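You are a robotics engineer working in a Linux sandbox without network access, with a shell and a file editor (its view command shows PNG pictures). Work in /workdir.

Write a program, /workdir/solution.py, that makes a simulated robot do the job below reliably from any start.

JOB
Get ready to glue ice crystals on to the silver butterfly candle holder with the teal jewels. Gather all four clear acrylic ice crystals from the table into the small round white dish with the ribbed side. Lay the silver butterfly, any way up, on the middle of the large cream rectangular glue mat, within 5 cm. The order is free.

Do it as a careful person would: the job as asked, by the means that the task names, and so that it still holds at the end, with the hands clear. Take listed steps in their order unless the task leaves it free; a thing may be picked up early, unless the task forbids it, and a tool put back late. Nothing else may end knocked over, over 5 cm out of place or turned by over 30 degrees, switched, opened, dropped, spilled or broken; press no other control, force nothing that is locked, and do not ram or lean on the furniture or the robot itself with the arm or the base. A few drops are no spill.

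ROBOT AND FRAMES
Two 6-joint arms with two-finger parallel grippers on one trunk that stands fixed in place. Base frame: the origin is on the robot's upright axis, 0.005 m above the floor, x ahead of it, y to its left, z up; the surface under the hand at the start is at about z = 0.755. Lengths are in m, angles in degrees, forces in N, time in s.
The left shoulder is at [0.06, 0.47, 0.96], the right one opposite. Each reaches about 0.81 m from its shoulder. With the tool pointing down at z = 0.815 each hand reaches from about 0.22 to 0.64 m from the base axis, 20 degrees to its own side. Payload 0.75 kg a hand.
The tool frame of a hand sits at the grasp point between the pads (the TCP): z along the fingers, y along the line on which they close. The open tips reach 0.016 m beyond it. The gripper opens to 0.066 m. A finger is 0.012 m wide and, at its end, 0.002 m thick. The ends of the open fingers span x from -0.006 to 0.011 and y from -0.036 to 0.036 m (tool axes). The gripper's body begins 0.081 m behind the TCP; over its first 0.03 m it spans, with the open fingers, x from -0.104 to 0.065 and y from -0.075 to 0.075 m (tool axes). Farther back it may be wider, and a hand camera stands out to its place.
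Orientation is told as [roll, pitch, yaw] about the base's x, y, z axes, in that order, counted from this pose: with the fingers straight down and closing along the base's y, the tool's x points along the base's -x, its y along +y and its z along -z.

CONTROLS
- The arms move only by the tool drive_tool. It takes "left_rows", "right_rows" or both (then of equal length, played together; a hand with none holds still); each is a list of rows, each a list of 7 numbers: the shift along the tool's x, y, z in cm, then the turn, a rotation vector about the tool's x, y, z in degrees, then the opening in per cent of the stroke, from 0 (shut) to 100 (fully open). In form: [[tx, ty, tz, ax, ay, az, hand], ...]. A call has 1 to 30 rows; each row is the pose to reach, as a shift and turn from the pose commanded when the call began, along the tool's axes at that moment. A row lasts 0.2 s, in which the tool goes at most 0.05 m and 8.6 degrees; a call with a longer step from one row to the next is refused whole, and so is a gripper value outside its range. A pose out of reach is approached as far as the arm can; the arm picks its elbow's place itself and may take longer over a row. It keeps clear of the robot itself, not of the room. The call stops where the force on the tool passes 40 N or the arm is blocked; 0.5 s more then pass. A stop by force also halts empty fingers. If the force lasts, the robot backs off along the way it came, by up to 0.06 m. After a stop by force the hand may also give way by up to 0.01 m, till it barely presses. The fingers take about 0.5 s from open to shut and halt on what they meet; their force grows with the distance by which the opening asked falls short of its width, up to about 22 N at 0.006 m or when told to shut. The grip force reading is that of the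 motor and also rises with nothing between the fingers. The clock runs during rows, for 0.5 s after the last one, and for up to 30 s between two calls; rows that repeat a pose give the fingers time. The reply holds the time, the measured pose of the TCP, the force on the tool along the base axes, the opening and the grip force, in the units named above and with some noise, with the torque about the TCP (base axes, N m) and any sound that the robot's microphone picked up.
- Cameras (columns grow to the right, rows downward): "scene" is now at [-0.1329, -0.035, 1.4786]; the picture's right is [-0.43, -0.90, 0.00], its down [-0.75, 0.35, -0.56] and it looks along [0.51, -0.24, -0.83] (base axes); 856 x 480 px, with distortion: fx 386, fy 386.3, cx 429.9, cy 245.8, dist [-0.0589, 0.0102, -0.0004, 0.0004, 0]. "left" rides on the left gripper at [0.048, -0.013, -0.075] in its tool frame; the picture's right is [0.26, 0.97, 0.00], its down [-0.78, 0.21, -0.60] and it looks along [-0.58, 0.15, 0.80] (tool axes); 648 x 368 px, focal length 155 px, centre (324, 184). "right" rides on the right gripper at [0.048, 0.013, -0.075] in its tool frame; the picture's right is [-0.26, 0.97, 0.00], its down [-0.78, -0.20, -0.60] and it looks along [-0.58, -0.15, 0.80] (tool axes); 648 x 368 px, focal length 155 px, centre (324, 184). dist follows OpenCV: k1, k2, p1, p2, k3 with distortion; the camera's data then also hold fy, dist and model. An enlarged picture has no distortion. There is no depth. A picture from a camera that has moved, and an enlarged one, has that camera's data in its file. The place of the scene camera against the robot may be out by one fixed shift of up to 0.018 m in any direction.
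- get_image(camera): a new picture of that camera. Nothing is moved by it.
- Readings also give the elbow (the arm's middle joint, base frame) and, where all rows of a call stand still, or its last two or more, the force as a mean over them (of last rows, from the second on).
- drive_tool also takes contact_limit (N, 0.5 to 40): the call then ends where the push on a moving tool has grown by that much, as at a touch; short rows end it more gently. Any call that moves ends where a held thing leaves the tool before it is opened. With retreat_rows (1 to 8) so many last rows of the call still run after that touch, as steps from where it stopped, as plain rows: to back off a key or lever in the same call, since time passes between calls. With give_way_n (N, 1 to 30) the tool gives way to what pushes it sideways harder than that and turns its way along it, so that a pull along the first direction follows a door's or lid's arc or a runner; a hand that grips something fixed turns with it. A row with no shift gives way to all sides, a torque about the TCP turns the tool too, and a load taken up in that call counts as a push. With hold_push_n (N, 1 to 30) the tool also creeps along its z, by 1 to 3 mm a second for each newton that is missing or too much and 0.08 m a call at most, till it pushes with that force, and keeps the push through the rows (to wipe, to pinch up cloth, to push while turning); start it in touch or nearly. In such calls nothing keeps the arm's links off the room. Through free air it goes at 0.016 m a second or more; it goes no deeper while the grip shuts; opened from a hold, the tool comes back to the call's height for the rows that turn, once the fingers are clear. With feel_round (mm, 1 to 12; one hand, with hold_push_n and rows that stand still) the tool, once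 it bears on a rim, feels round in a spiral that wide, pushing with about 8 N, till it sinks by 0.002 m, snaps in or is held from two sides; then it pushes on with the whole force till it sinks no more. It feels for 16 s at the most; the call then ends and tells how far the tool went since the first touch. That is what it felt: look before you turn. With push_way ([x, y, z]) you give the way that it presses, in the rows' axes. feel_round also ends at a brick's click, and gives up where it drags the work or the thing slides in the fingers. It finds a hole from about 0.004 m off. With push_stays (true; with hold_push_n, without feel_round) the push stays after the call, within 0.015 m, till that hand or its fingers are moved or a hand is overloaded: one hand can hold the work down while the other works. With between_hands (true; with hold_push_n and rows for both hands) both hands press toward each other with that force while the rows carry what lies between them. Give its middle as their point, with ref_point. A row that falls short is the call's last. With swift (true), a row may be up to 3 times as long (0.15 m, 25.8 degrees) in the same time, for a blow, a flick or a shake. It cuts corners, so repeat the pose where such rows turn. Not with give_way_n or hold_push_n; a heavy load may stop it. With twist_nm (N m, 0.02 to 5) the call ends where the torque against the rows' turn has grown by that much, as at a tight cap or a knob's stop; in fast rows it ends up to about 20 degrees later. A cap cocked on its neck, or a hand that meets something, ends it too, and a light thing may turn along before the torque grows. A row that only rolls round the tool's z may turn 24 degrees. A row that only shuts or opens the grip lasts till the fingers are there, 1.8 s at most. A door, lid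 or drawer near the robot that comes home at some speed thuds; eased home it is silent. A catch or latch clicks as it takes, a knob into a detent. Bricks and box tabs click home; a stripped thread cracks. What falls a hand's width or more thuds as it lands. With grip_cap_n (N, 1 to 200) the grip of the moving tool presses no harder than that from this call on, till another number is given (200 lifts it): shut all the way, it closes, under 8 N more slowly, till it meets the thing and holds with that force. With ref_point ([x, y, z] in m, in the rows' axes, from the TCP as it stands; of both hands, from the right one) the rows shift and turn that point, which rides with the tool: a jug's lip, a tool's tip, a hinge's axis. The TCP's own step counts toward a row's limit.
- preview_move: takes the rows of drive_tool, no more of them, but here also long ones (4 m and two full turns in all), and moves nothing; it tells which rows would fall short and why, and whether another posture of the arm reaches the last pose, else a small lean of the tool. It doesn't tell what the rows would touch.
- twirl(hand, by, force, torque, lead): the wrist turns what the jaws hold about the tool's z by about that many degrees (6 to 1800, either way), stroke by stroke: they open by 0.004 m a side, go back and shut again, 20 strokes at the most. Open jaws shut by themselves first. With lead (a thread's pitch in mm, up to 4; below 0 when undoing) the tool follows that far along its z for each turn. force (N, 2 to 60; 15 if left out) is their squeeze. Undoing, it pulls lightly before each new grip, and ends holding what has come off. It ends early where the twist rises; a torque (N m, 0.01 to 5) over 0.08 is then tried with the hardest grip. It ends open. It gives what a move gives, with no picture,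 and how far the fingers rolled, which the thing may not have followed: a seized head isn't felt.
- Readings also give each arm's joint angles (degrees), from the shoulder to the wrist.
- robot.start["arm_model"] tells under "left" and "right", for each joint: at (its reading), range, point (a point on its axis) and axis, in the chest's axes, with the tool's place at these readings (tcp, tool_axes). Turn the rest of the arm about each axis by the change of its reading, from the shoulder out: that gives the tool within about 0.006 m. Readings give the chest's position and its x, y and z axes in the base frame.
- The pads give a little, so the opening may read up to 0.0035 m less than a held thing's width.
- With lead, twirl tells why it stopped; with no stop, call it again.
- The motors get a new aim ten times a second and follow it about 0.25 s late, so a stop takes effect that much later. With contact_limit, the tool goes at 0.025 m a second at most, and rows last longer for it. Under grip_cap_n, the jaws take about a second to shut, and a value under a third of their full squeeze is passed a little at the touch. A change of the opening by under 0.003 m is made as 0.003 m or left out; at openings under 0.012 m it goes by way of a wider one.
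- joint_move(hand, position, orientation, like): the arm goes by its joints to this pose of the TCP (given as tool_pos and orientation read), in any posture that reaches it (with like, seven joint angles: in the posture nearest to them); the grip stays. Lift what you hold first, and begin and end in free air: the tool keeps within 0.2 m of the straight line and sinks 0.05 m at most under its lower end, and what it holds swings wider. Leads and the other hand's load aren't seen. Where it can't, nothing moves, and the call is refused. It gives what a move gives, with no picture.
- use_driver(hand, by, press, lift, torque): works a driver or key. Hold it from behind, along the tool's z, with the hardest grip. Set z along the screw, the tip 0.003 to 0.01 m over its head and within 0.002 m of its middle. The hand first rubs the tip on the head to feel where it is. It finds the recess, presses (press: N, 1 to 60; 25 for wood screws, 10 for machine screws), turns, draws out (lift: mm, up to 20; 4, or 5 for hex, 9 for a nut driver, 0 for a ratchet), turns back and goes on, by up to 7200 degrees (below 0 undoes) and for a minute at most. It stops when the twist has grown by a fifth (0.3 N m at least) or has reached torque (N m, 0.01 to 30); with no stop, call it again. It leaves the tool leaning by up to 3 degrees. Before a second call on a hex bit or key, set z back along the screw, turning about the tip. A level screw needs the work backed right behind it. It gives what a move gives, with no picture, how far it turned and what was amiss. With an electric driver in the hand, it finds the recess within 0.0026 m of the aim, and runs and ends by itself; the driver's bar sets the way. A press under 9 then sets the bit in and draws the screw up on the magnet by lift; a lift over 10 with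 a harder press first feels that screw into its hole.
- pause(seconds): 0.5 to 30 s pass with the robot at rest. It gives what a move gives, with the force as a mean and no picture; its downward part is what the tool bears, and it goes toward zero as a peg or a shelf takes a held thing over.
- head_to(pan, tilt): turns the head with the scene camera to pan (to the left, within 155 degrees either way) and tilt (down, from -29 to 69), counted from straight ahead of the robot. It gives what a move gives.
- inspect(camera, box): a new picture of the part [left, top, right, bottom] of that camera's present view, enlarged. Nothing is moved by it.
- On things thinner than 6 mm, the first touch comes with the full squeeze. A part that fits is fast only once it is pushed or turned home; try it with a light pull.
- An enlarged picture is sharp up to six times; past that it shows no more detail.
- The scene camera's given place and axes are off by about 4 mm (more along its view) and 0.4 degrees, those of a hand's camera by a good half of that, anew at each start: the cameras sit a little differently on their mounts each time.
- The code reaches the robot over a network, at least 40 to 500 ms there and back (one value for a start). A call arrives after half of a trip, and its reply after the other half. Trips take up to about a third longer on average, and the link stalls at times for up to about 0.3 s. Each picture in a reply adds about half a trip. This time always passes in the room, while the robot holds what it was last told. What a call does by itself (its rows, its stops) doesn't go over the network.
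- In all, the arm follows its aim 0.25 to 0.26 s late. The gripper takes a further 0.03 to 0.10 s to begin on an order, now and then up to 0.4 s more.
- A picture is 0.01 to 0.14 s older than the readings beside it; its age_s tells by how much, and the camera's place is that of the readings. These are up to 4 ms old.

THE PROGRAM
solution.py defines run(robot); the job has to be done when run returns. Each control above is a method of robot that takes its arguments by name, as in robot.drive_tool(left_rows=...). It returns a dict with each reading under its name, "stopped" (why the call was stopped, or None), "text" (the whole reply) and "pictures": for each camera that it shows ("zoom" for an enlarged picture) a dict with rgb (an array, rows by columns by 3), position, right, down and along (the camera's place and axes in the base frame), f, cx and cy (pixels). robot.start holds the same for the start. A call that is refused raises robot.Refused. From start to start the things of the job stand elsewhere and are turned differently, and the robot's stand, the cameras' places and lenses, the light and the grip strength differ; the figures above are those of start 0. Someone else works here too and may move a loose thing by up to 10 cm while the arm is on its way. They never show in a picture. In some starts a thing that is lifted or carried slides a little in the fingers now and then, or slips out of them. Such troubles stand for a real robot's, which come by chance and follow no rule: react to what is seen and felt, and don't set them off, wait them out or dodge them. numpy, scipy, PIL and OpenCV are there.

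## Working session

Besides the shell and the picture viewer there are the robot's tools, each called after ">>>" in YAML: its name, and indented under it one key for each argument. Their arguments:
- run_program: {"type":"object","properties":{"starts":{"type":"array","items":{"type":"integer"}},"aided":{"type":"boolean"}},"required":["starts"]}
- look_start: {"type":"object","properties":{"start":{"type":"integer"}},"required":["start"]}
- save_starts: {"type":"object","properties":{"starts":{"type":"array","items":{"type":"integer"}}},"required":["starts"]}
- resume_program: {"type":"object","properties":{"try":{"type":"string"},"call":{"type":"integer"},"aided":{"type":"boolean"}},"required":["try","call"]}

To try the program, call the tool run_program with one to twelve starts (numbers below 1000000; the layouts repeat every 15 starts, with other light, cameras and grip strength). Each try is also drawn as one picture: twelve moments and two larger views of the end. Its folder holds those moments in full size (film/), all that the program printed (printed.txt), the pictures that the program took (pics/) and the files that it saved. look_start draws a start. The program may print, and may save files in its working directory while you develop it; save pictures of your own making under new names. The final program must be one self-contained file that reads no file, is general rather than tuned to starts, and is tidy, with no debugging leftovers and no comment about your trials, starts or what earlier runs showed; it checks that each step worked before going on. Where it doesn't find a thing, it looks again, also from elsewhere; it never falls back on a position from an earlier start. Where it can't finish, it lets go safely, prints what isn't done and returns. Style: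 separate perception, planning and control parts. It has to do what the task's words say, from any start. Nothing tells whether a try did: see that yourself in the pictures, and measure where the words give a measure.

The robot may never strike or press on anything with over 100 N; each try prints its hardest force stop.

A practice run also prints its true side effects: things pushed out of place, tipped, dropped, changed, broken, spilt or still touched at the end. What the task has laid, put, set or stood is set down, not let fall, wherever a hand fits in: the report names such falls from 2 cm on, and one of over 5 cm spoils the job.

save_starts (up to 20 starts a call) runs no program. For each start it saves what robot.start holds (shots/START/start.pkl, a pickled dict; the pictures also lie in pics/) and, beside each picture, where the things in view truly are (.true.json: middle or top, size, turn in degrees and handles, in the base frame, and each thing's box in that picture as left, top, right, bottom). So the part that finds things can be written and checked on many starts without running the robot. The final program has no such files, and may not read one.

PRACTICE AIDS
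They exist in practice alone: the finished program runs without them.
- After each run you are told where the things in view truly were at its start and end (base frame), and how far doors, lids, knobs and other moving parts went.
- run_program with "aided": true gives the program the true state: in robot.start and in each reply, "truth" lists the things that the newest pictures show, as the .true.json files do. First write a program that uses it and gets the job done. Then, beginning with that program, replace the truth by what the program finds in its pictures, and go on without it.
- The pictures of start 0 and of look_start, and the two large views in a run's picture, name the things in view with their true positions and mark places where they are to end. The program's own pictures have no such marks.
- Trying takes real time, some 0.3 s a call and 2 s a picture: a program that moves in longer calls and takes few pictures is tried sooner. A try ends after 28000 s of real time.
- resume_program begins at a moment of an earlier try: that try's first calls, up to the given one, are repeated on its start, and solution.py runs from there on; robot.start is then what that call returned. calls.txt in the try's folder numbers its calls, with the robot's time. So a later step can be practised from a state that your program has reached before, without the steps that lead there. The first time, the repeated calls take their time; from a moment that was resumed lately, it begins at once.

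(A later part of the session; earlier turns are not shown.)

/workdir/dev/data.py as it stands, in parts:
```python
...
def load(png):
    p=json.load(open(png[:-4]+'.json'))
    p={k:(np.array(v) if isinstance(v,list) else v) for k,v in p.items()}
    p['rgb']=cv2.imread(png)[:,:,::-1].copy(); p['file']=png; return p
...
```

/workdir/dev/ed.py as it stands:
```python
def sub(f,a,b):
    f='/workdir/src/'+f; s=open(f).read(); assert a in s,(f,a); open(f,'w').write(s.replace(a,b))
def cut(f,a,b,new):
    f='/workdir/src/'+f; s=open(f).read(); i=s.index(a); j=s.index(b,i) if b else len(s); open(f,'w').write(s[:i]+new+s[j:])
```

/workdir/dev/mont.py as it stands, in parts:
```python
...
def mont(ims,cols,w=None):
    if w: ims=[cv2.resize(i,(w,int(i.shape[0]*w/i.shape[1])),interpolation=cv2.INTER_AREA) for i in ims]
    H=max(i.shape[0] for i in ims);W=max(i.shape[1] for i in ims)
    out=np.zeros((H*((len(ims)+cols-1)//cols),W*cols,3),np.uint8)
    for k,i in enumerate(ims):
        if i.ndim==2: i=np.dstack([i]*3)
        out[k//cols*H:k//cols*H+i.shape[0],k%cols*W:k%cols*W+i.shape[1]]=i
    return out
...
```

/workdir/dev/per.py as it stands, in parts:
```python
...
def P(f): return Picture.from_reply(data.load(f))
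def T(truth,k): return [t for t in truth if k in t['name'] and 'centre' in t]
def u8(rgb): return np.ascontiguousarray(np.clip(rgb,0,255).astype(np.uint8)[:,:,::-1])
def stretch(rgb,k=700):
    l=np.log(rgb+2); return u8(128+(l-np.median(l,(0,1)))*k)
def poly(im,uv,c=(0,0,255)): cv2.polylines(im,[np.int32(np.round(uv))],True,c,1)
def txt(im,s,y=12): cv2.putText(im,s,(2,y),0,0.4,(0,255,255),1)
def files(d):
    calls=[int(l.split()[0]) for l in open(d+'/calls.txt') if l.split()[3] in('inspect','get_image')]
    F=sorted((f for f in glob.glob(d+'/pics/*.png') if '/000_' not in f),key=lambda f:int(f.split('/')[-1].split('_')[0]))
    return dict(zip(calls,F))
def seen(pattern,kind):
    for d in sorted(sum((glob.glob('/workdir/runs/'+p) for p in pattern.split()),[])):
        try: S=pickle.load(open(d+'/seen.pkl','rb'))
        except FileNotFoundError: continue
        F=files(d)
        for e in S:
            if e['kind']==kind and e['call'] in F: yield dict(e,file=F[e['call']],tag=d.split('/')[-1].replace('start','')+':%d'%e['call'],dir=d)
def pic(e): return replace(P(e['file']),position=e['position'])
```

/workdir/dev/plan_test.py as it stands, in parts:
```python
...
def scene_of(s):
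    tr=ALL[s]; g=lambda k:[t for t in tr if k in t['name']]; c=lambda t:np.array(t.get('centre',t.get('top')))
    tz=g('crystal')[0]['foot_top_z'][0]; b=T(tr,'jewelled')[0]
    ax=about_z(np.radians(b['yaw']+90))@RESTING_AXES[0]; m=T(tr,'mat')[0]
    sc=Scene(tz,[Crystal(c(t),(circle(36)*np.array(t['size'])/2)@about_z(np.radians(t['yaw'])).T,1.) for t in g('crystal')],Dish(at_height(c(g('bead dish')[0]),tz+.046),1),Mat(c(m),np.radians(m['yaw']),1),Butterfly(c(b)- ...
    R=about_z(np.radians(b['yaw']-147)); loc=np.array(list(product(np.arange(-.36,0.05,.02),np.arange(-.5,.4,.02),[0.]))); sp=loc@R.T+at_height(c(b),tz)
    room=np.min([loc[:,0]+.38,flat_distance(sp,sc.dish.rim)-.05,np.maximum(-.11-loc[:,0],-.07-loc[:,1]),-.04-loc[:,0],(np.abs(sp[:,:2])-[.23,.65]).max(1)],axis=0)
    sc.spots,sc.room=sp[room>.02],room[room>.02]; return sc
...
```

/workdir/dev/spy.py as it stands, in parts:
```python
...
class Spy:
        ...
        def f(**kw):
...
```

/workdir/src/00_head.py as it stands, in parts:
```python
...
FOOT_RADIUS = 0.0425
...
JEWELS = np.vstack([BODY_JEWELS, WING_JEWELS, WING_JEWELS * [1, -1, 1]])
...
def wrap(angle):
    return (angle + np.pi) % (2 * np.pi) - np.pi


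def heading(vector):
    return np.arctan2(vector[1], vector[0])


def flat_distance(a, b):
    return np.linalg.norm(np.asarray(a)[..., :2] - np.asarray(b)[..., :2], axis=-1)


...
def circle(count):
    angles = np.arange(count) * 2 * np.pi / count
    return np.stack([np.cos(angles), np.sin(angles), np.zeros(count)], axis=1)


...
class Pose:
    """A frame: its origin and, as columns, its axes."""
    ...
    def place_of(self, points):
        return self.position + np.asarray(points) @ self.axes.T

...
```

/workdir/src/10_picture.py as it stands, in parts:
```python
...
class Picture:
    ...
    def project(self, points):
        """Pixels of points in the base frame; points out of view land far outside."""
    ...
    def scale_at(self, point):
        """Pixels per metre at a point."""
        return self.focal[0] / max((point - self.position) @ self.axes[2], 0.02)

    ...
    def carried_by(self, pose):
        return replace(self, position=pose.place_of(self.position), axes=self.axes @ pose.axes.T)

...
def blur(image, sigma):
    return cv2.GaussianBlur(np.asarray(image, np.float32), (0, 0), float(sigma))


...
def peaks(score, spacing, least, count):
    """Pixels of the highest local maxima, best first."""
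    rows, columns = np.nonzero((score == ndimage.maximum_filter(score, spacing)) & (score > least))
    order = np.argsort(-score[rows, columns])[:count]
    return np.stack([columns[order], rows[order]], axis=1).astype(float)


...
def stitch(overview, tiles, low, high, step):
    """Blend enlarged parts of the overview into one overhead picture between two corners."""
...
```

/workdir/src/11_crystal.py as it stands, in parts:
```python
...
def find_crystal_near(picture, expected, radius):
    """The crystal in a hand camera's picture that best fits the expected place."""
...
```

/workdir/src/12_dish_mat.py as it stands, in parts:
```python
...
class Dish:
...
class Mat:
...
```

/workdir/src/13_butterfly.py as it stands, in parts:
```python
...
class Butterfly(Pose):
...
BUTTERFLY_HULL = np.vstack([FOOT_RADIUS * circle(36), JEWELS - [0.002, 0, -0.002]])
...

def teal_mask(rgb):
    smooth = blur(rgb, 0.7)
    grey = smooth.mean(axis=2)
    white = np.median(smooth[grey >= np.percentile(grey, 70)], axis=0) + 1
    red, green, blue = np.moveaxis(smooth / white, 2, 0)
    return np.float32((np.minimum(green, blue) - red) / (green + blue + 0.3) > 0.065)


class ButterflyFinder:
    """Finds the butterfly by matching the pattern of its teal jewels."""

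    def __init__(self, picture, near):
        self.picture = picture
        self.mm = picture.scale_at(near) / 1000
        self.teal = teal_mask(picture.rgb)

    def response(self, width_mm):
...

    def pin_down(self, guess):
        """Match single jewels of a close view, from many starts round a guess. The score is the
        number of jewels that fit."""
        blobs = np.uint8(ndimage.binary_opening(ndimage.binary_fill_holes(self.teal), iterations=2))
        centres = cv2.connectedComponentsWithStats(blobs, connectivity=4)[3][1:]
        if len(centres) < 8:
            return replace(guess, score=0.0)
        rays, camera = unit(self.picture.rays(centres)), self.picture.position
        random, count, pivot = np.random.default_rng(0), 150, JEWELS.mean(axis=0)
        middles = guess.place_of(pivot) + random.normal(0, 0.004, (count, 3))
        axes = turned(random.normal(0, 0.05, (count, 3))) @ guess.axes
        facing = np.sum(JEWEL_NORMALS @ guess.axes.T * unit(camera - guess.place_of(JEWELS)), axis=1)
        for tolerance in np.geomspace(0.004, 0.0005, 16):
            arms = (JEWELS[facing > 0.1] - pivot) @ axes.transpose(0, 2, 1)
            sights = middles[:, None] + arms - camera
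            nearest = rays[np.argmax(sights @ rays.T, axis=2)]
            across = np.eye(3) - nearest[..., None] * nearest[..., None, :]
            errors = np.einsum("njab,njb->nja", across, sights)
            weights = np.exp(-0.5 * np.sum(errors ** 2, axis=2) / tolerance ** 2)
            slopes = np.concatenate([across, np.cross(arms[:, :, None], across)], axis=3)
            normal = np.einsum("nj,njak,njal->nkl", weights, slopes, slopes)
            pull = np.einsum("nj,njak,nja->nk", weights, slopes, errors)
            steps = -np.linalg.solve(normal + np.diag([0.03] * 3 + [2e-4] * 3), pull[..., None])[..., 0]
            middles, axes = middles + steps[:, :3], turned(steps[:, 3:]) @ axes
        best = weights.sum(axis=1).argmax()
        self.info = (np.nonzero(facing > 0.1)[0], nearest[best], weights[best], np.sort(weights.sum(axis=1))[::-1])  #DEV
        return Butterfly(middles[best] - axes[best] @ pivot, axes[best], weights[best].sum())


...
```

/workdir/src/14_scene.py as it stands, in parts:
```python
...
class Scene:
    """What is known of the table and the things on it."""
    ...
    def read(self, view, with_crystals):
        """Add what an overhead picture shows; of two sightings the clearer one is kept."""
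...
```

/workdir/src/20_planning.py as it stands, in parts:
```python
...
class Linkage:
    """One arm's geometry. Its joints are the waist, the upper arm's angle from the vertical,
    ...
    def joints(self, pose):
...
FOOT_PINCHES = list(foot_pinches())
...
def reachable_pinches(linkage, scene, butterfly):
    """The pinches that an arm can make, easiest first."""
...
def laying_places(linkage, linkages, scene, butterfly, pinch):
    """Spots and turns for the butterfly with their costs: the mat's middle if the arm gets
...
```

View /workdir/tmp/a.png

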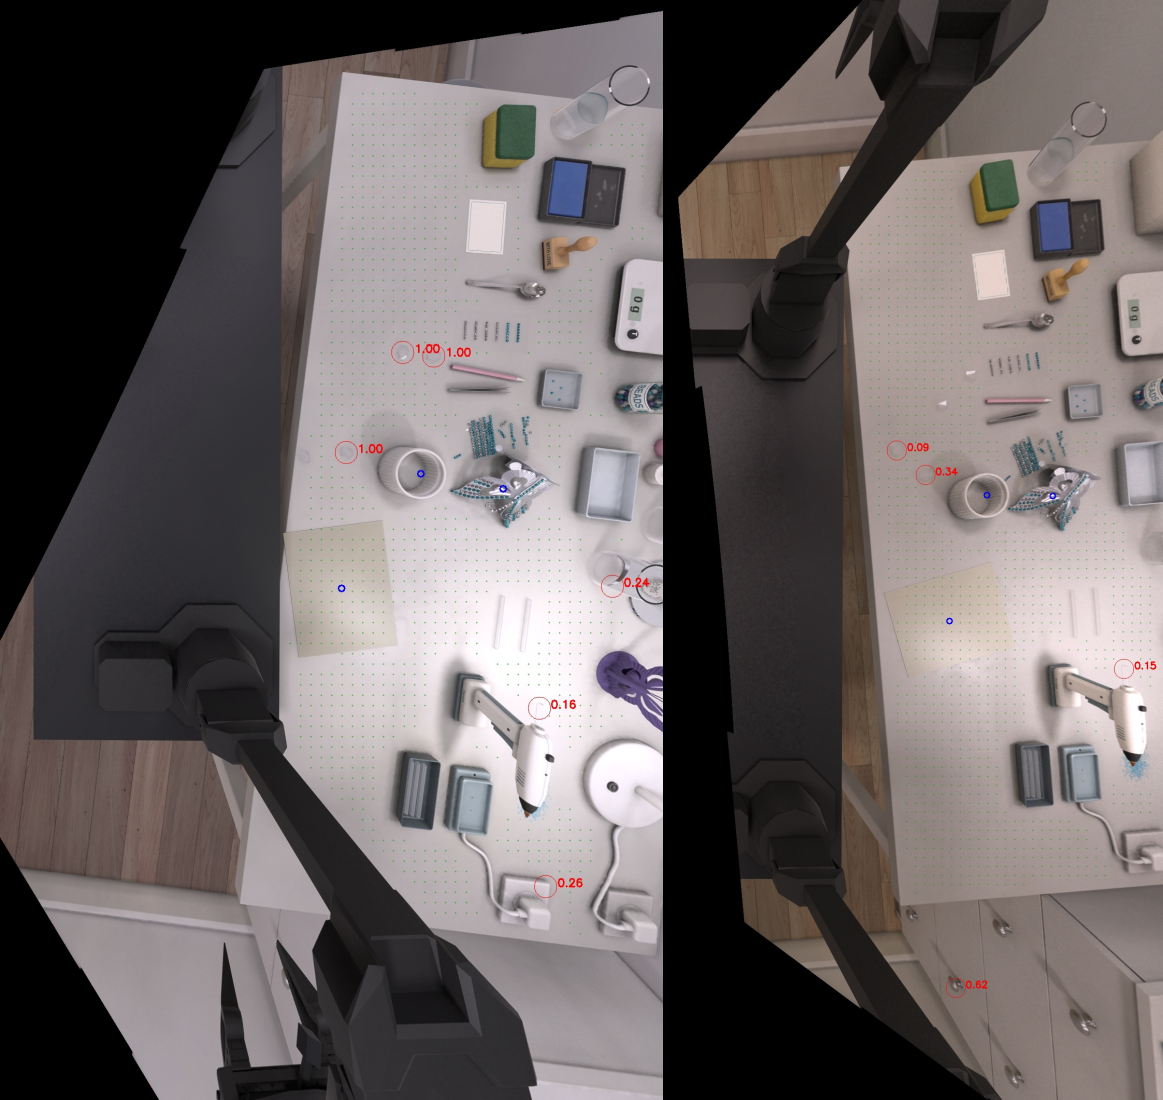

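```bash
cd /workdir && cat dev/v1.py dev/mont.py dev/data.py | head -70; python3 - <<'E'
import sys; sys.path.insert(0,'dev')
from per import *
ims=[]
for e in seen('011_start4 011_start3','crystal'):
    p=pic(e); cs=T(e['truth'],'crystal')
    if not cs: continue
    t=min(cs,key=lambda t:flat_distance(t['centre'],e['expected']))
    if flat_distance(t['centre'],e['expected'])>0.04: continue
    c=find_crystal_near(p,e['expected'],e['radius'])
    if not ims: print(t)
    uv=p.project(e['expected']); s=p.scale_at(e['expected'])*0.045
    M=np.float32([[110/s,0,110-uv[0]*110/s],[0,110/s,110-uv[1]*110/s]])
    rgb=cv2.warpAffine(p.rgb,M,(220,220)); im=stretch(rgb,350)
    if c: poly(im,p.project(c.position+c.outline)@M[:,:2].T+M[:,2])
    txt(im,e['tag']+(' %.2f'%c.score if c else ' none')); ims.append(im)
print(len(ims))
ims=ims[:35]
while len(ims)%7: ims.append(ims[0]*0)
cv2.imwrite('tmp/a.png',np.vstack([np.hstack(ims[i:i+7]) for i in range(0,len(ims),7)]))
E
```

```text
from per import *
A=[]; pat=sys.argv[1]
for e in list(seen(pat,'dish')):
    p=pic(e); t0=time.time(); d=find_dish_near(p,e['expected']); t=[t.get('centre',t.get('top')) for t in e['truth'] if 'bead' in t['name']]
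    print(e['tag'],d and ('%.2f'%d.score,t and ((d.rim-at_height(t[0],e['expected'][2]))*1000).round(1)),'%.1fs'%(time.time()-t0))
for e in list(seen(pat,'butterfly'))[:12]:
    p=pic(e); im=u8(p.rgb); t0=time.time(); find_butterfly_near(p,Butterfly(*e['expected'])); b=find_butterfly_near.last; txt(im,e['tag']); poly(im,p.project(b.place_of(FOOT_RADIUS*circle(60))))
    for u in p.project(b.place_of(JEWELS)): cv2.circle(im,(int(u[0]),int(u[1])),2,(0,0,255),-1)
    f=ButterflyFinder(p,b.middle); f.pin_down(b); sc=f.info[3]
    A.append(im); t=T(e['truth'],'jewelled'); print(e['tag'],'%.1f'%b.score,(sc>sc[0]-.5).sum(),sc[sc<sc[0]-.5][:1].round(1),t and ((b.middle-t[0]['centre'])*1000).round(1),'tip',((b.inverse()@Pose(*e['hand'])).place_of(FINGERTIP)*1000).round(1),'up',b.axes[2].round(2),'%.1fs'%(time.time()-t0))
cv2.imwrite('tmp/a.png',mont(A,4,480))
print([(lambda c:c and round(c.score,2))(find_crystal_near(pic(e),e['expected'],e['radius'])) for e in seen(pat,'crystal')])
import sys,cv2,numpy as np
def mont(ims,cols,w=None):
    if w: ims=[cv2.resize(i,(w,int(i.shape[0]*w/i.shape[1])),interpolation=cv2.INTER_AREA) for i in ims]
    H=max(i.shape[0] for i in ims);W=max(i.shape[1] for i in ims)
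    out=np.zeros((H*((len(ims)+cols-1)//cols),W*cols,3),np.uint8)
    for k,i in enumerate(ims):
        if i.ndim==2: i=np.dstack([i]*3)
        out[k//cols*H:k//cols*H+i.shape[0],k%cols*W:k%cols*W+i.shape[1]]=i
    return out
if __name__=='__main__':
    cv2.imwrite('tmp/a.png',mont([cv2.imread(f) for f in sys.argv[3:]],int(sys.argv[1]),int(sys.argv[2])))
import json,glob,cv2,numpy as np,os
def load(png):
    p=json.load(open(png[:-4]+'.json'))
    p={k:(np.array(v) if isinstance(v,list) else v) for k,v in p.items()}
    p['rgb']=cv2.imread(png)[:,:,::-1].copy(); p['file']=png; return p
def survey(d):
    S=json.load(open(d+'/survey.json')); z=sorted(glob.glob(d+'/pics/*zoom.png')); n=len(S['tiles'])
    return dict(scene=sorted(glob.glob(d+'/pics/*scene.png'))[-1],tiles=z[:n],close=list(zip(S['close'],z[n:])),truth=S['truth'])

def shot(s):
    j=json.load(open(f'/workdir/shots/{s}/pics/000_scene.true.json')); return j['things'] if isinstance(j,dict) else j
{'name': 'acrylic ice crystal', 'centre': [0.327, -0.15, 0.758], 'size': [0.026, 0.02, 0.014], 'yaw': 63.0, 'tilt': 0, 'foot_top_z': [0.751, 0.766]}
34
```

View /workdir/tmp/a.png

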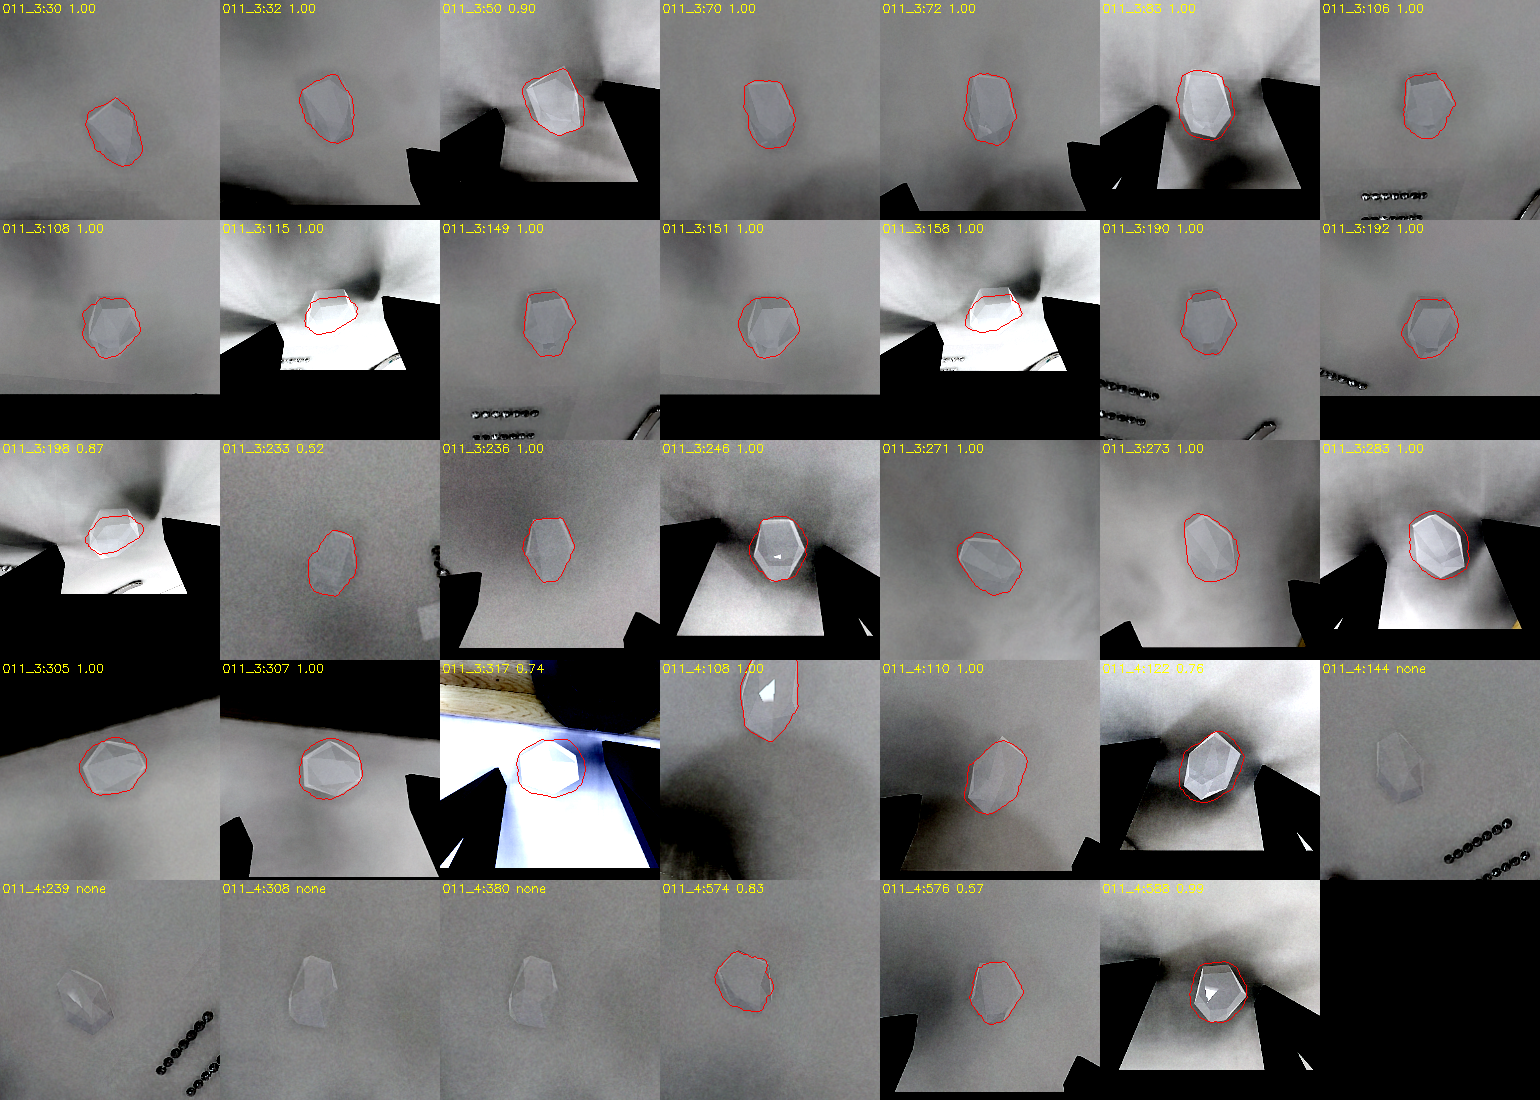

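```bash
cd /workdir && grep "utterfly\|BUTT\|laying" runs/011_start0/log.txt | cut -c1-170; grep -A3 "BUTT" runs/011_start6/log.txt | cut -c1-200; python3 - <<'E'
import sys; sys.path.insert(0,'dev')
from per import *
A=[]
for e in list(seen('011_start0','butterfly'))[:8]:
    p=pic(e); im=u8(p.rgb); b=Butterfly(*e['found']); txt(im,e['tag']); poly(im,p.project(b.place_of(FOOT_RADIUS*circle(60))))
    im[teal_mask(p.rgb)>0]=(0,255,0)
    for u in p.project(b.place_of(JEWELS)): cv2.circle(im,(int(u[0]),int(u[1])),2,(0,0,255),-1)
    A.append(im)
m=cv2.imread(sorted(glob.glob('runs/011_start6/map*.jpg'))[-1]); print(m.shape)
A.append(cv2.rotate(m[700:1700,300:870],cv2.ROTATE_90_COUNTERCLOCKWISE))
cv2.imwrite('tmp/a.png',mont(A,3,560))
E
```

```text
[632 968] BUTTERFLY off 0.3532
[636 998]   butterfly [ 0.6168 -0.1784  0.773 ] 13.48 d [-1.   9.7 -2.2] [ 0.1 -1.9  1.4] [-1.  8. -1.] tip [93.6 21.2 -8.6] z [-0.89 -0.44  0.03] w 0.0659
[638 1001]   butterfly [ 0.6144 -0.179   0.7706] 16.18 d [-2.3 -0.9 -2.2] [-0.3 -0.2 -4.9] [-4.  7. -3.] tip [52.4 30.6 -1.1] z [-0.84 -0.54  0.01] w 0.0259
[640 1003]   butterfly [ 0.6174 -0.1822  0.7733] 10.90 d [ 2.8 -3.2  2.8] [ 0.1 -0.3  5.3] [-1.  4. -1.] tip [33.4 17.3 -1.3] z [-0.92 -0.39 -0.  ] w 0.0259
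[640 1003] SETBACK the hand's camera does not find the butterfly
[661 1016] BUTTERFLY off 0.3532
[665 1046]   butterfly [ 0.6172 -0.178   0.772 ] 15.06 d [-0.6  9.9 -3. ] [ 0.  -2.2  1.7] [-1.  8. -2.] tip [94.8 20.8 -9.9] z [-0.9  -0.44  0.04] w 0.0659
[667 1048]   butterfly [ 0.6142 -0.1791  0.7711] 18.96 d [-2.9 -1.1 -1. ] [-0.2  0.1 -5.2] [-4.  7. -3.] tip [51.1 29.6 -1.5] z [-0.84 -0.54  0.  ] w 0.0259
[673 1054]   butterfly [ 0.6183 -0.1824  0.7732] 10.25 d [ 4.1 -3.5  2.5] [-0.1 -0.5  6. ] [ 0.  4. -1.] tip [30.9 19.5  3.2] z [-0.93 -0.37  0.01] w 0.0259
[673 1054] SETBACK the hand's camera does not find the butterfly
[695 1069] BUTTERFLY off 0.3532
[699 1098]   butterfly [ 0.6152 -0.1767  0.7715] 13.31 d [-2.6 11.2 -3.6] [ 0.1 -2.1 -3.9] [-3.  9. -3.] tip [ 93.5  27.2 -11.2] z [-0.85 -0.53  0.03] w 0.0659
[701 1101]   butterfly [ 0.6154 -0.1792  0.7722] 15.31 d [ 0.4 -2.6  0.7] [-0.2  0.   0.6] [-3.  7. -2.] tip [53.4 27.8 -1.3] z [-0.89 -0.46 -0.  ] w 0.0259
[703 1103]   butterfly [ 0.6173 -0.182   0.7736] 13.73 d [ 1.7 -2.8  1.6] [ 0.1 -0.3  5.1] [-1.  4. -0.] tip [34.2 16.3 -0.4] z [-0.92 -0.39  0.01] w 0.0259
[706 1107]   butterfly [ 0.6151 -0.1787  0.7714] 12.35 d [-2.5  3.6 -2.4] [ 0.4  0.2 -5.4] [-4.  5. -3.] tip [31.  13.2  0.1] z [-0.84 -0.55  0.  ] w 0.0022
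[706 1107]   laying 1.8391 [ 0.3465 -0.3527  0.8337] [ 0.486  -0.2578  0.8637]
[708 1109]   butterfly [ 0.6176 -0.1771  0.7965] 14.10 d [-1.3  5.1 -1.7] [ 2.5 -2.3 -5.3] [-3.  6. -3.] tip [31.2 13.4  0.3] z [-0.84 -0.55  0.06] w 0.0019
[710 1116]   butterfly [ 0.3309 -0.3823  0.8011] 11.45 d [ 2.3  5.2 -0.4] [ 2.5 -3.2 -6.1] [-11.   7.  -7.] tip [30.  13.3  0.6] z [-0.83 -0.56  0.07] w 0.0019
[710 1116] SETBACK the hand's camera does not find the butterfly
[756 1156] BUTTERFLY off 0.0089
[196 312] BUTTERFLY off 0.3571
(2294, 855, 3)
```

View /workdir/tmp/a.png

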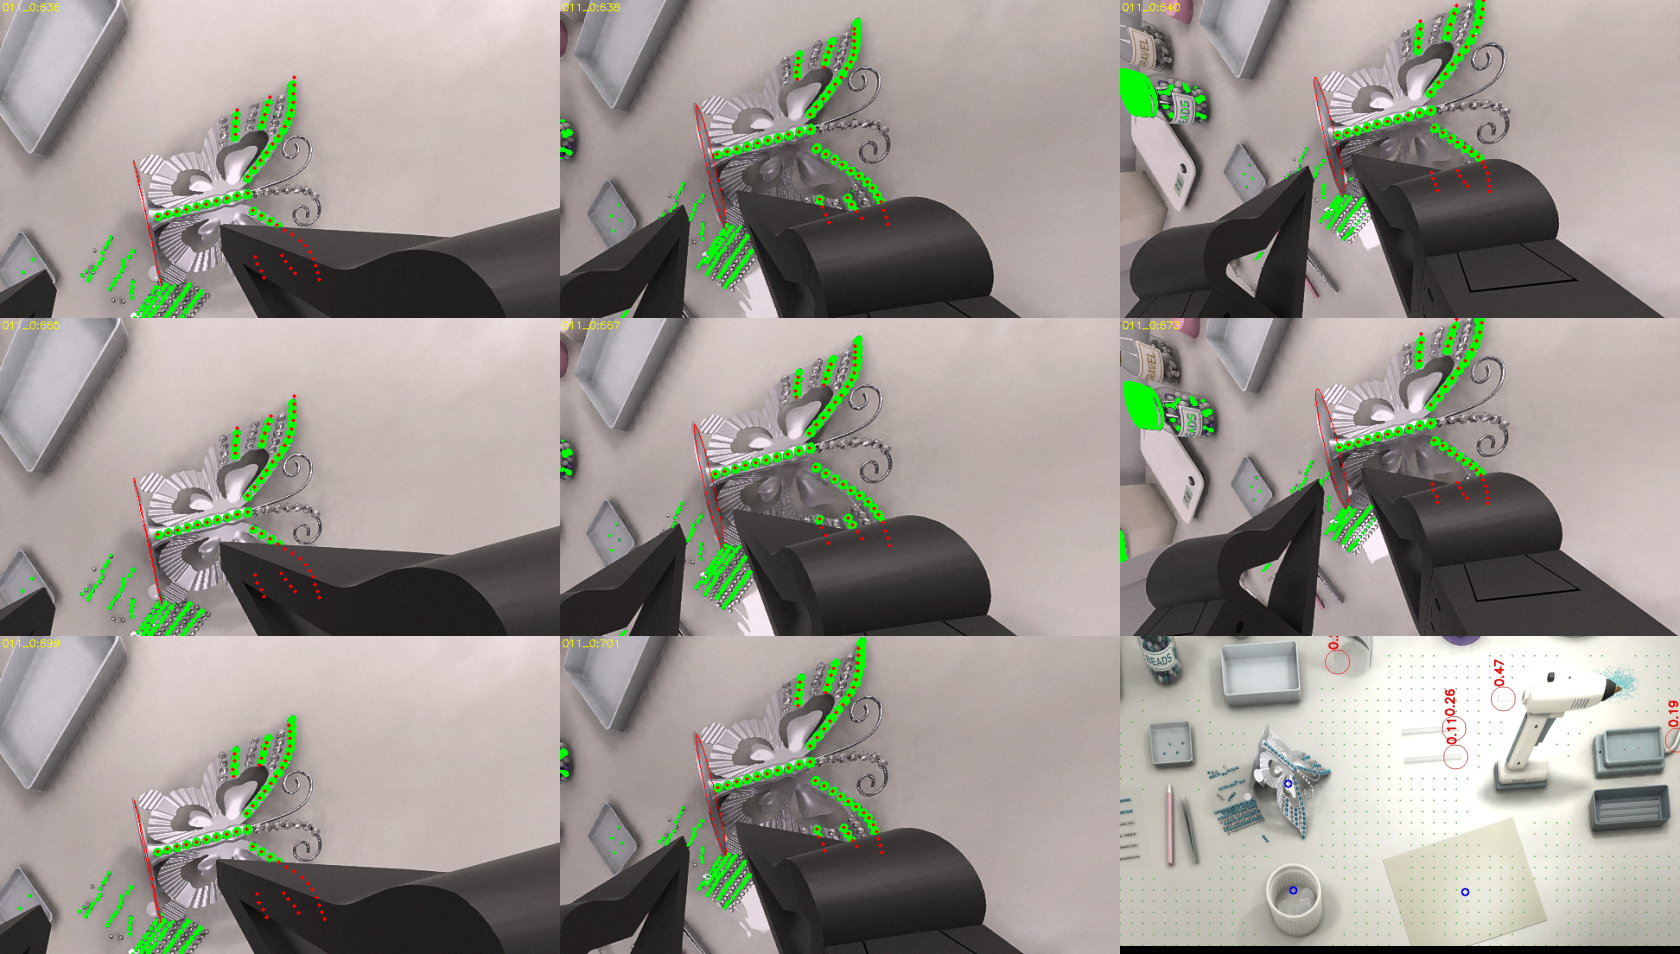

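```bash
cd /workdir && cat >> dev/per.py <<'E'
def mosaic(e):
    F=files(e['dir']); ps=[P(F[c]) for c in sorted(F) if e['first']<=c<=e['call']]
    off=Pose(e['position']-ps[0].position,np.eye(3)); ps=[p.carried_by(off) for p in ps]; c=e['corners']
    return stitch(ps[0],ps[1:],c.min(0),c.max(0),0.001)
def links(s=0):
    st=pickle.load(open('/workdir/shots/%d/start.pkl'%s,'rb')); return [Linkage(st['arm_model'][k],st['chest position']) for k in('left','right')]
E
python3 - <<'E'
import sys; sys.path.insert(0,'dev')
from per import *
e=list(seen('011_start6','scene'))[-1]; v=mosaic(e); sc=Scene(e['table']); sc.read(v,False); L=links()
b=sc.butterfly; print(b.middle,b.position,sc.mat,sc.table,[flat_distance(b.place_of([.035,0,0]),l.shoulder) for l in L])
pickle.dump((sc.table,sc.dish.rim,sc.mat.middle,b.position,b.axes,sc.spots,sc.room),open('tmp/s6.pkl','wb'))
for l in L:
    R=reachable_pinches(l,sc,b); print(len(R))
    for p in R[:5]:
        print(p.cost,np.degrees(l.joints(b@p.pose)).round(),[len(x) for x in laying_places(l,L,sc,b,p.pose)])
    print(sorted(np.degrees(l.joints(b@p.pose))[:3].round().tolist()[1:] for p in FOOT_PINCHES)[:5])
E
```

```text
[0.6643 0.108  0.7841] [0.6822 0.1534 0.8049] Mat(middle=array([ 0.4929, -0.2044,  0.7649]), yaw=np.float64(1.2566370614359172), score=np.float64(0.9700772494077683)) 0.7649317198011352 [np.float64(0.6996372669765119), np.float64(0.8682241589027252)]
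4
0.6630613063694843 [-36.  62.  56.  63.  30. -52.] [0, 0]
0.899006140003853 [-36.  65.  47.  47.  38. -35.] [0, 0]
1.1692699863274842 [-36.  61.  62.  87.  25. -76.] [0, 0]
1.6514495371739537 [-36.  64.  49.  48.  37. 143.] [0, 0]
[[60.0, 64.0], [60.0, 68.0], [61.0, 62.0], [61.0, 68.0], [61.0, 71.0]]
0
[[85.0, 0.0], [85.0, 0.0], [85.0, 0.0], [85.0, 0.0], [85.0, 0.0]]
```

```bash
cd /workdir && python3 - <<'E'
import sys; sys.path.insert(0,'dev')
from per import *
t,rim,mid,bp,ba,spots,room=pickle.load(open('tmp/s6.pkl','rb')); L=links()
b=Butterfly(bp,ba,1); sc=Scene(t,[],Dish(rim,1),Mat(mid,1.25,1),b,spots,room)
S=spots[(room>.08)&(flat_distance(spots,mid)<.25)]; d=flat_distance(S,L[0].shoulder); print(len(S),np.sort(d)[:10])
for r in(.04,.05,.06,.07): print(r,flat_distance(spots[(room>r)&(flat_distance(spots,mid)<.25)],L[0].shoulder).min())
h=b.place_of(BUTTERFLY_HULL); print(flat_distance(h,b.middle).max(), b.place_of([.035,0,0])-b.middle)
import plan_test
for g in plan_test.G:
    s=plan_test.scene_of(g[0]); bb=s.butterfly; f=bb.place_of([.035,0,0])
    d=[flat_distance(f,l.shoulder) for l in L]; m=[flat_distance(s.mat.middle,l.shoulder) for l in L]; i=np.argmin(d)
    if min(d)>.66 or m[i]>.7: print(g,'foot',np.round(d,2),'mat',np.round(m,2),'feelers rel. to bearing',[round(np.degrees(wrap(heading(bb.axes[:,2])-heading(f-l.shoulder)))) for l in L], 'dish',np.round([flat_distance(s.dish.rim,l.shoulder) for l in L],2))
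E
```

```text
20 [0.773  0.7746 0.7788 0.7844 0.7896 0.7958 0.7962 0.8008 0.8064 0.8129]
0.04 0.5566616432181736
0.05 0.5566616432181736
0.06 0.562523110209283
0.07 0.5900766813964266
0.08057854889072642 [0.0128 0.0327 0.0529]
[6, 51, 81] foot [0.7  0.87] mat [0.8  0.51] feelers rel. to bearing [-83, -156] dish [0.55 0.69]
[7, 22, 37, 67, 82] foot [0.64 0.83] mat [0.75 0.42] feelers rel. to bearing [-84, -162] dish [0.52 0.63]
[8] foot [0.7  0.95] mat [0.68 0.53] feelers rel. to bearing [-100, -167] dish [0.54 0.7 ]
[9, 54, 69] foot [0.7  0.81] mat [0.74 0.44] feelers rel. to bearing [-87, -164] dish [0.54 0.61]
[10, 55] foot [0.7  0.91] mat [0.73 0.49] feelers rel. to bearing [-90, -160] dish [0.52 0.8 ]
[11, 71] foot [1.37 0.75] mat [1.31 0.48] feelers rel. to bearing [-97, -138] dish [1.1  0.52]
[14, 59] foot [0.71 0.89] mat [0.7  0.53] feelers rel. to bearing [-84, -154] dish [0.53 0.77]
[17, 32, 47, 62, 77, 92] foot [0.68 0.79] mat [0.71 0.4 ] feelers rel. to bearing [-81, -160] dish [0.56 0.64]
[18, 33, 63] foot [0.84 0.69] mat [1.01 0.42] feelers rel. to bearing [-68, -143] dish [0.69 0.57]
[25, 40] foot [0.64 0.8 ] mat [0.74 0.38] feelers rel. to bearing [-81, -162] dish [0.48 0.7 ]
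[26, 41, 56] foot [0.65 0.86] mat [0.73 0.51] feelers rel. to bearing [-83, -159] dish [0.42 0.7 ]
[30, 60] foot [0.83 0.86] mat [0.77 0.48] feelers rel. to bearing [-91, -159] dish [0.67 0.71]
[39] foot [0.68 0.74] mat [0.76 0.37] feelers rel. to bearing [-82, -164] dish [0.55 0.54]
[45] foot [0.69 0.9 ] mat [0.87 0.63] feelers rel. to bearing [-53, -124] dish [0.64 0.71]
[52] foot [0.66 0.9 ] mat [0.73 0.49] feelers rel. to bearing [-90, -162] dish [0.51 0.7 ]
[68, 83] foot [0.49 0.95] mat [0.73 0.65] feelers rel. to bearing [-62, -136] dish [0.53 0.69]
[70, 85] foot [0.68 0.84] mat [0.76 0.42] feelers rel. to bearing [-84, -160] dish [0.51 0.73]
[78] foot [0.65 0.87] mat [0.74 0.51] feelers rel. to bearing [-87, -161] dish [0.47 0.79]
[86] foot [0.68 0.82] mat [0.77 0.48] feelers rel. to bearing [-79, -156] dish [0.46 0.65]
[93] foot [0.64 0.8 ] mat [0.76 0.44] feelers rel. to bearing [-80, -161] dish [0.46 0.72]
```

```bash
cd /workdir/dev && python3 - <<'E'
from ed import *
cut('13_butterfly.py','def teal_mask(rgb):','class ButterflyFinder','''def tealness(rgb):
    smooth = blur(rgb, 0.7)
    grey = smooth.mean(axis=2)
    white = np.median(smooth[grey >= np.percentile(grey, 70)], axis=0) + 1
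    red, green, blue = np.moveaxis(smooth / white, 2, 0)
    return np.float32((np.minimum(green, blue) - red) / (green + blue + 0.3))


''')
sub('13_butterfly.py','''        self.teal = teal_mask(picture.rgb)
''','''        self.tealness = tealness(picture.rgb)
        self.teal = np.float32(self.tealness > 0.065)
''')
sub('13_butterfly.py','''        blobs = np.uint8(ndimage.binary_opening(ndimage.binary_fill_holes(self.teal), iterations=2))
        centres = cv2.connectedComponentsWithStats(blobs, connectivity=4)[3][1:]
''','''        centres = self.jewel_centres()
''')
sub('13_butterfly.py','''    def pin_down(self, guess):''','''    def jewel_centres(self):
        strongest = ndimage.maximum_filter(self.tealness, int(6 * self.mm))
        jewels = np.clip(self.tealness / np.maximum(strongest, 0.13), 0, CLIP)
        blobs = blur(jewels, S1 * self.mm) - blur(jewels, S2 * self.mm)
        return peaks(blobs, int(2.5 * self.mm), 0.04, 300)

    def pin_down(self, guess):''')
E
cd .. && python3 - <<'E'
import sys; sys.path.insert(0,'dev')
import per
from per import *
E=list(seen('01[01]_*','butterfly')); PP=[pic(e) for e in E]; print(len(E))
for per.CLIP,per.S1,per.S2 in [(.7,1.1,2.),(1,1.1,2.),(.7,.8,1.6),(.7,1.4,2.2),(.5,1.1,2.)]:
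    r=[]
    for e,p in list(zip(E,PP))[::2]:
        b=Butterfly(*e['found']); r.append(ButterflyFinder(p,b.place_of(JEWELS.mean(0))).pin_down(b).score)
    print(per.CLIP,per.S1,per.S2,np.mean(r).round(1),np.round(r).astype(int))
E
```

```text
69
0.7 1.1 2.0 20.5 [24 19 22 21 21 13 19 20 14 21 15 20 12 30 29 24 28 29 31 24 20 20 18 21 17 17 18 22 19 18 16 21 19 19 16]
1 1.1 2.0 19.6 [23 17 20 20 21 14 18 20 14 20 13 18 12 31 26 26 28 32 31 22 19 20 15 19 15 14 15 20 19 18 17 20 18 19 16]
0.7 0.8 1.6 20.7 [24 21 23 21 24 15 18 24 15 25 13 19 12 29 21 24 29 28 28 26 21 19 18 18 14 16 16 24 21 18 18 23 21 20 18]
0.7 1.4 2.2 21.3 [22 18 22 22 23 16 21 23 15 22 16 22 13 31 30 29 33 32 30 22 20 21 17 22 17 18 19 21 19 18 16 22 19 18 15]
0.5 1.1 2.0 19.7 [26 18 21 21 19 12 19 17 12 19 11 18 10 25 26 20 28 27 28 24 20 20 19 18 17 16 16 23 21 19 18 22 20 19 17]
```

```bash
cd /workdir && python3 - <<'E'
import sys; sys.path.insert(0,'dev')
import per
from per import *
per.CLIP,per.S1,per.S2=.7,1.3,2.1
E=list(seen('01[01]_*','butterfly'))[::2]; A=[]
for i in (5,8,12,34):
    e=E[i]; p=pic(e); b=Butterfly(*e['found']); f=ButterflyFinder(p,b.place_of(JEWELS.mean(0))); b=f.pin_down(b)
    im=cv2.resize(u8(p.rgb),None,fx=3,fy=3,interpolation=cv2.INTER_CUBIC); J=p.project(b.place_of(JEWELS))*3+1
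    for u in J: cv2.circle(im,(int(u[0]),int(u[1])),3,(0,0,255),-1)
    for u in f.jewel_centres()*3+1: cv2.circle(im,(int(u[0]),int(u[1])),5,(0,255,0),1)
    lo=np.maximum(J.min(0)-30,0).astype(int); hi=(J.max(0)+30).astype(int); im=np.ascontiguousarray(im[lo[1]:hi[1],lo[0]:hi[0]][:560]); txt(im,e['tag']+' %.1f'%b.score); A.append(im)
cv2.imwrite('tmp/a.png',mont(A,2))
E
```

```text
(no output)
```

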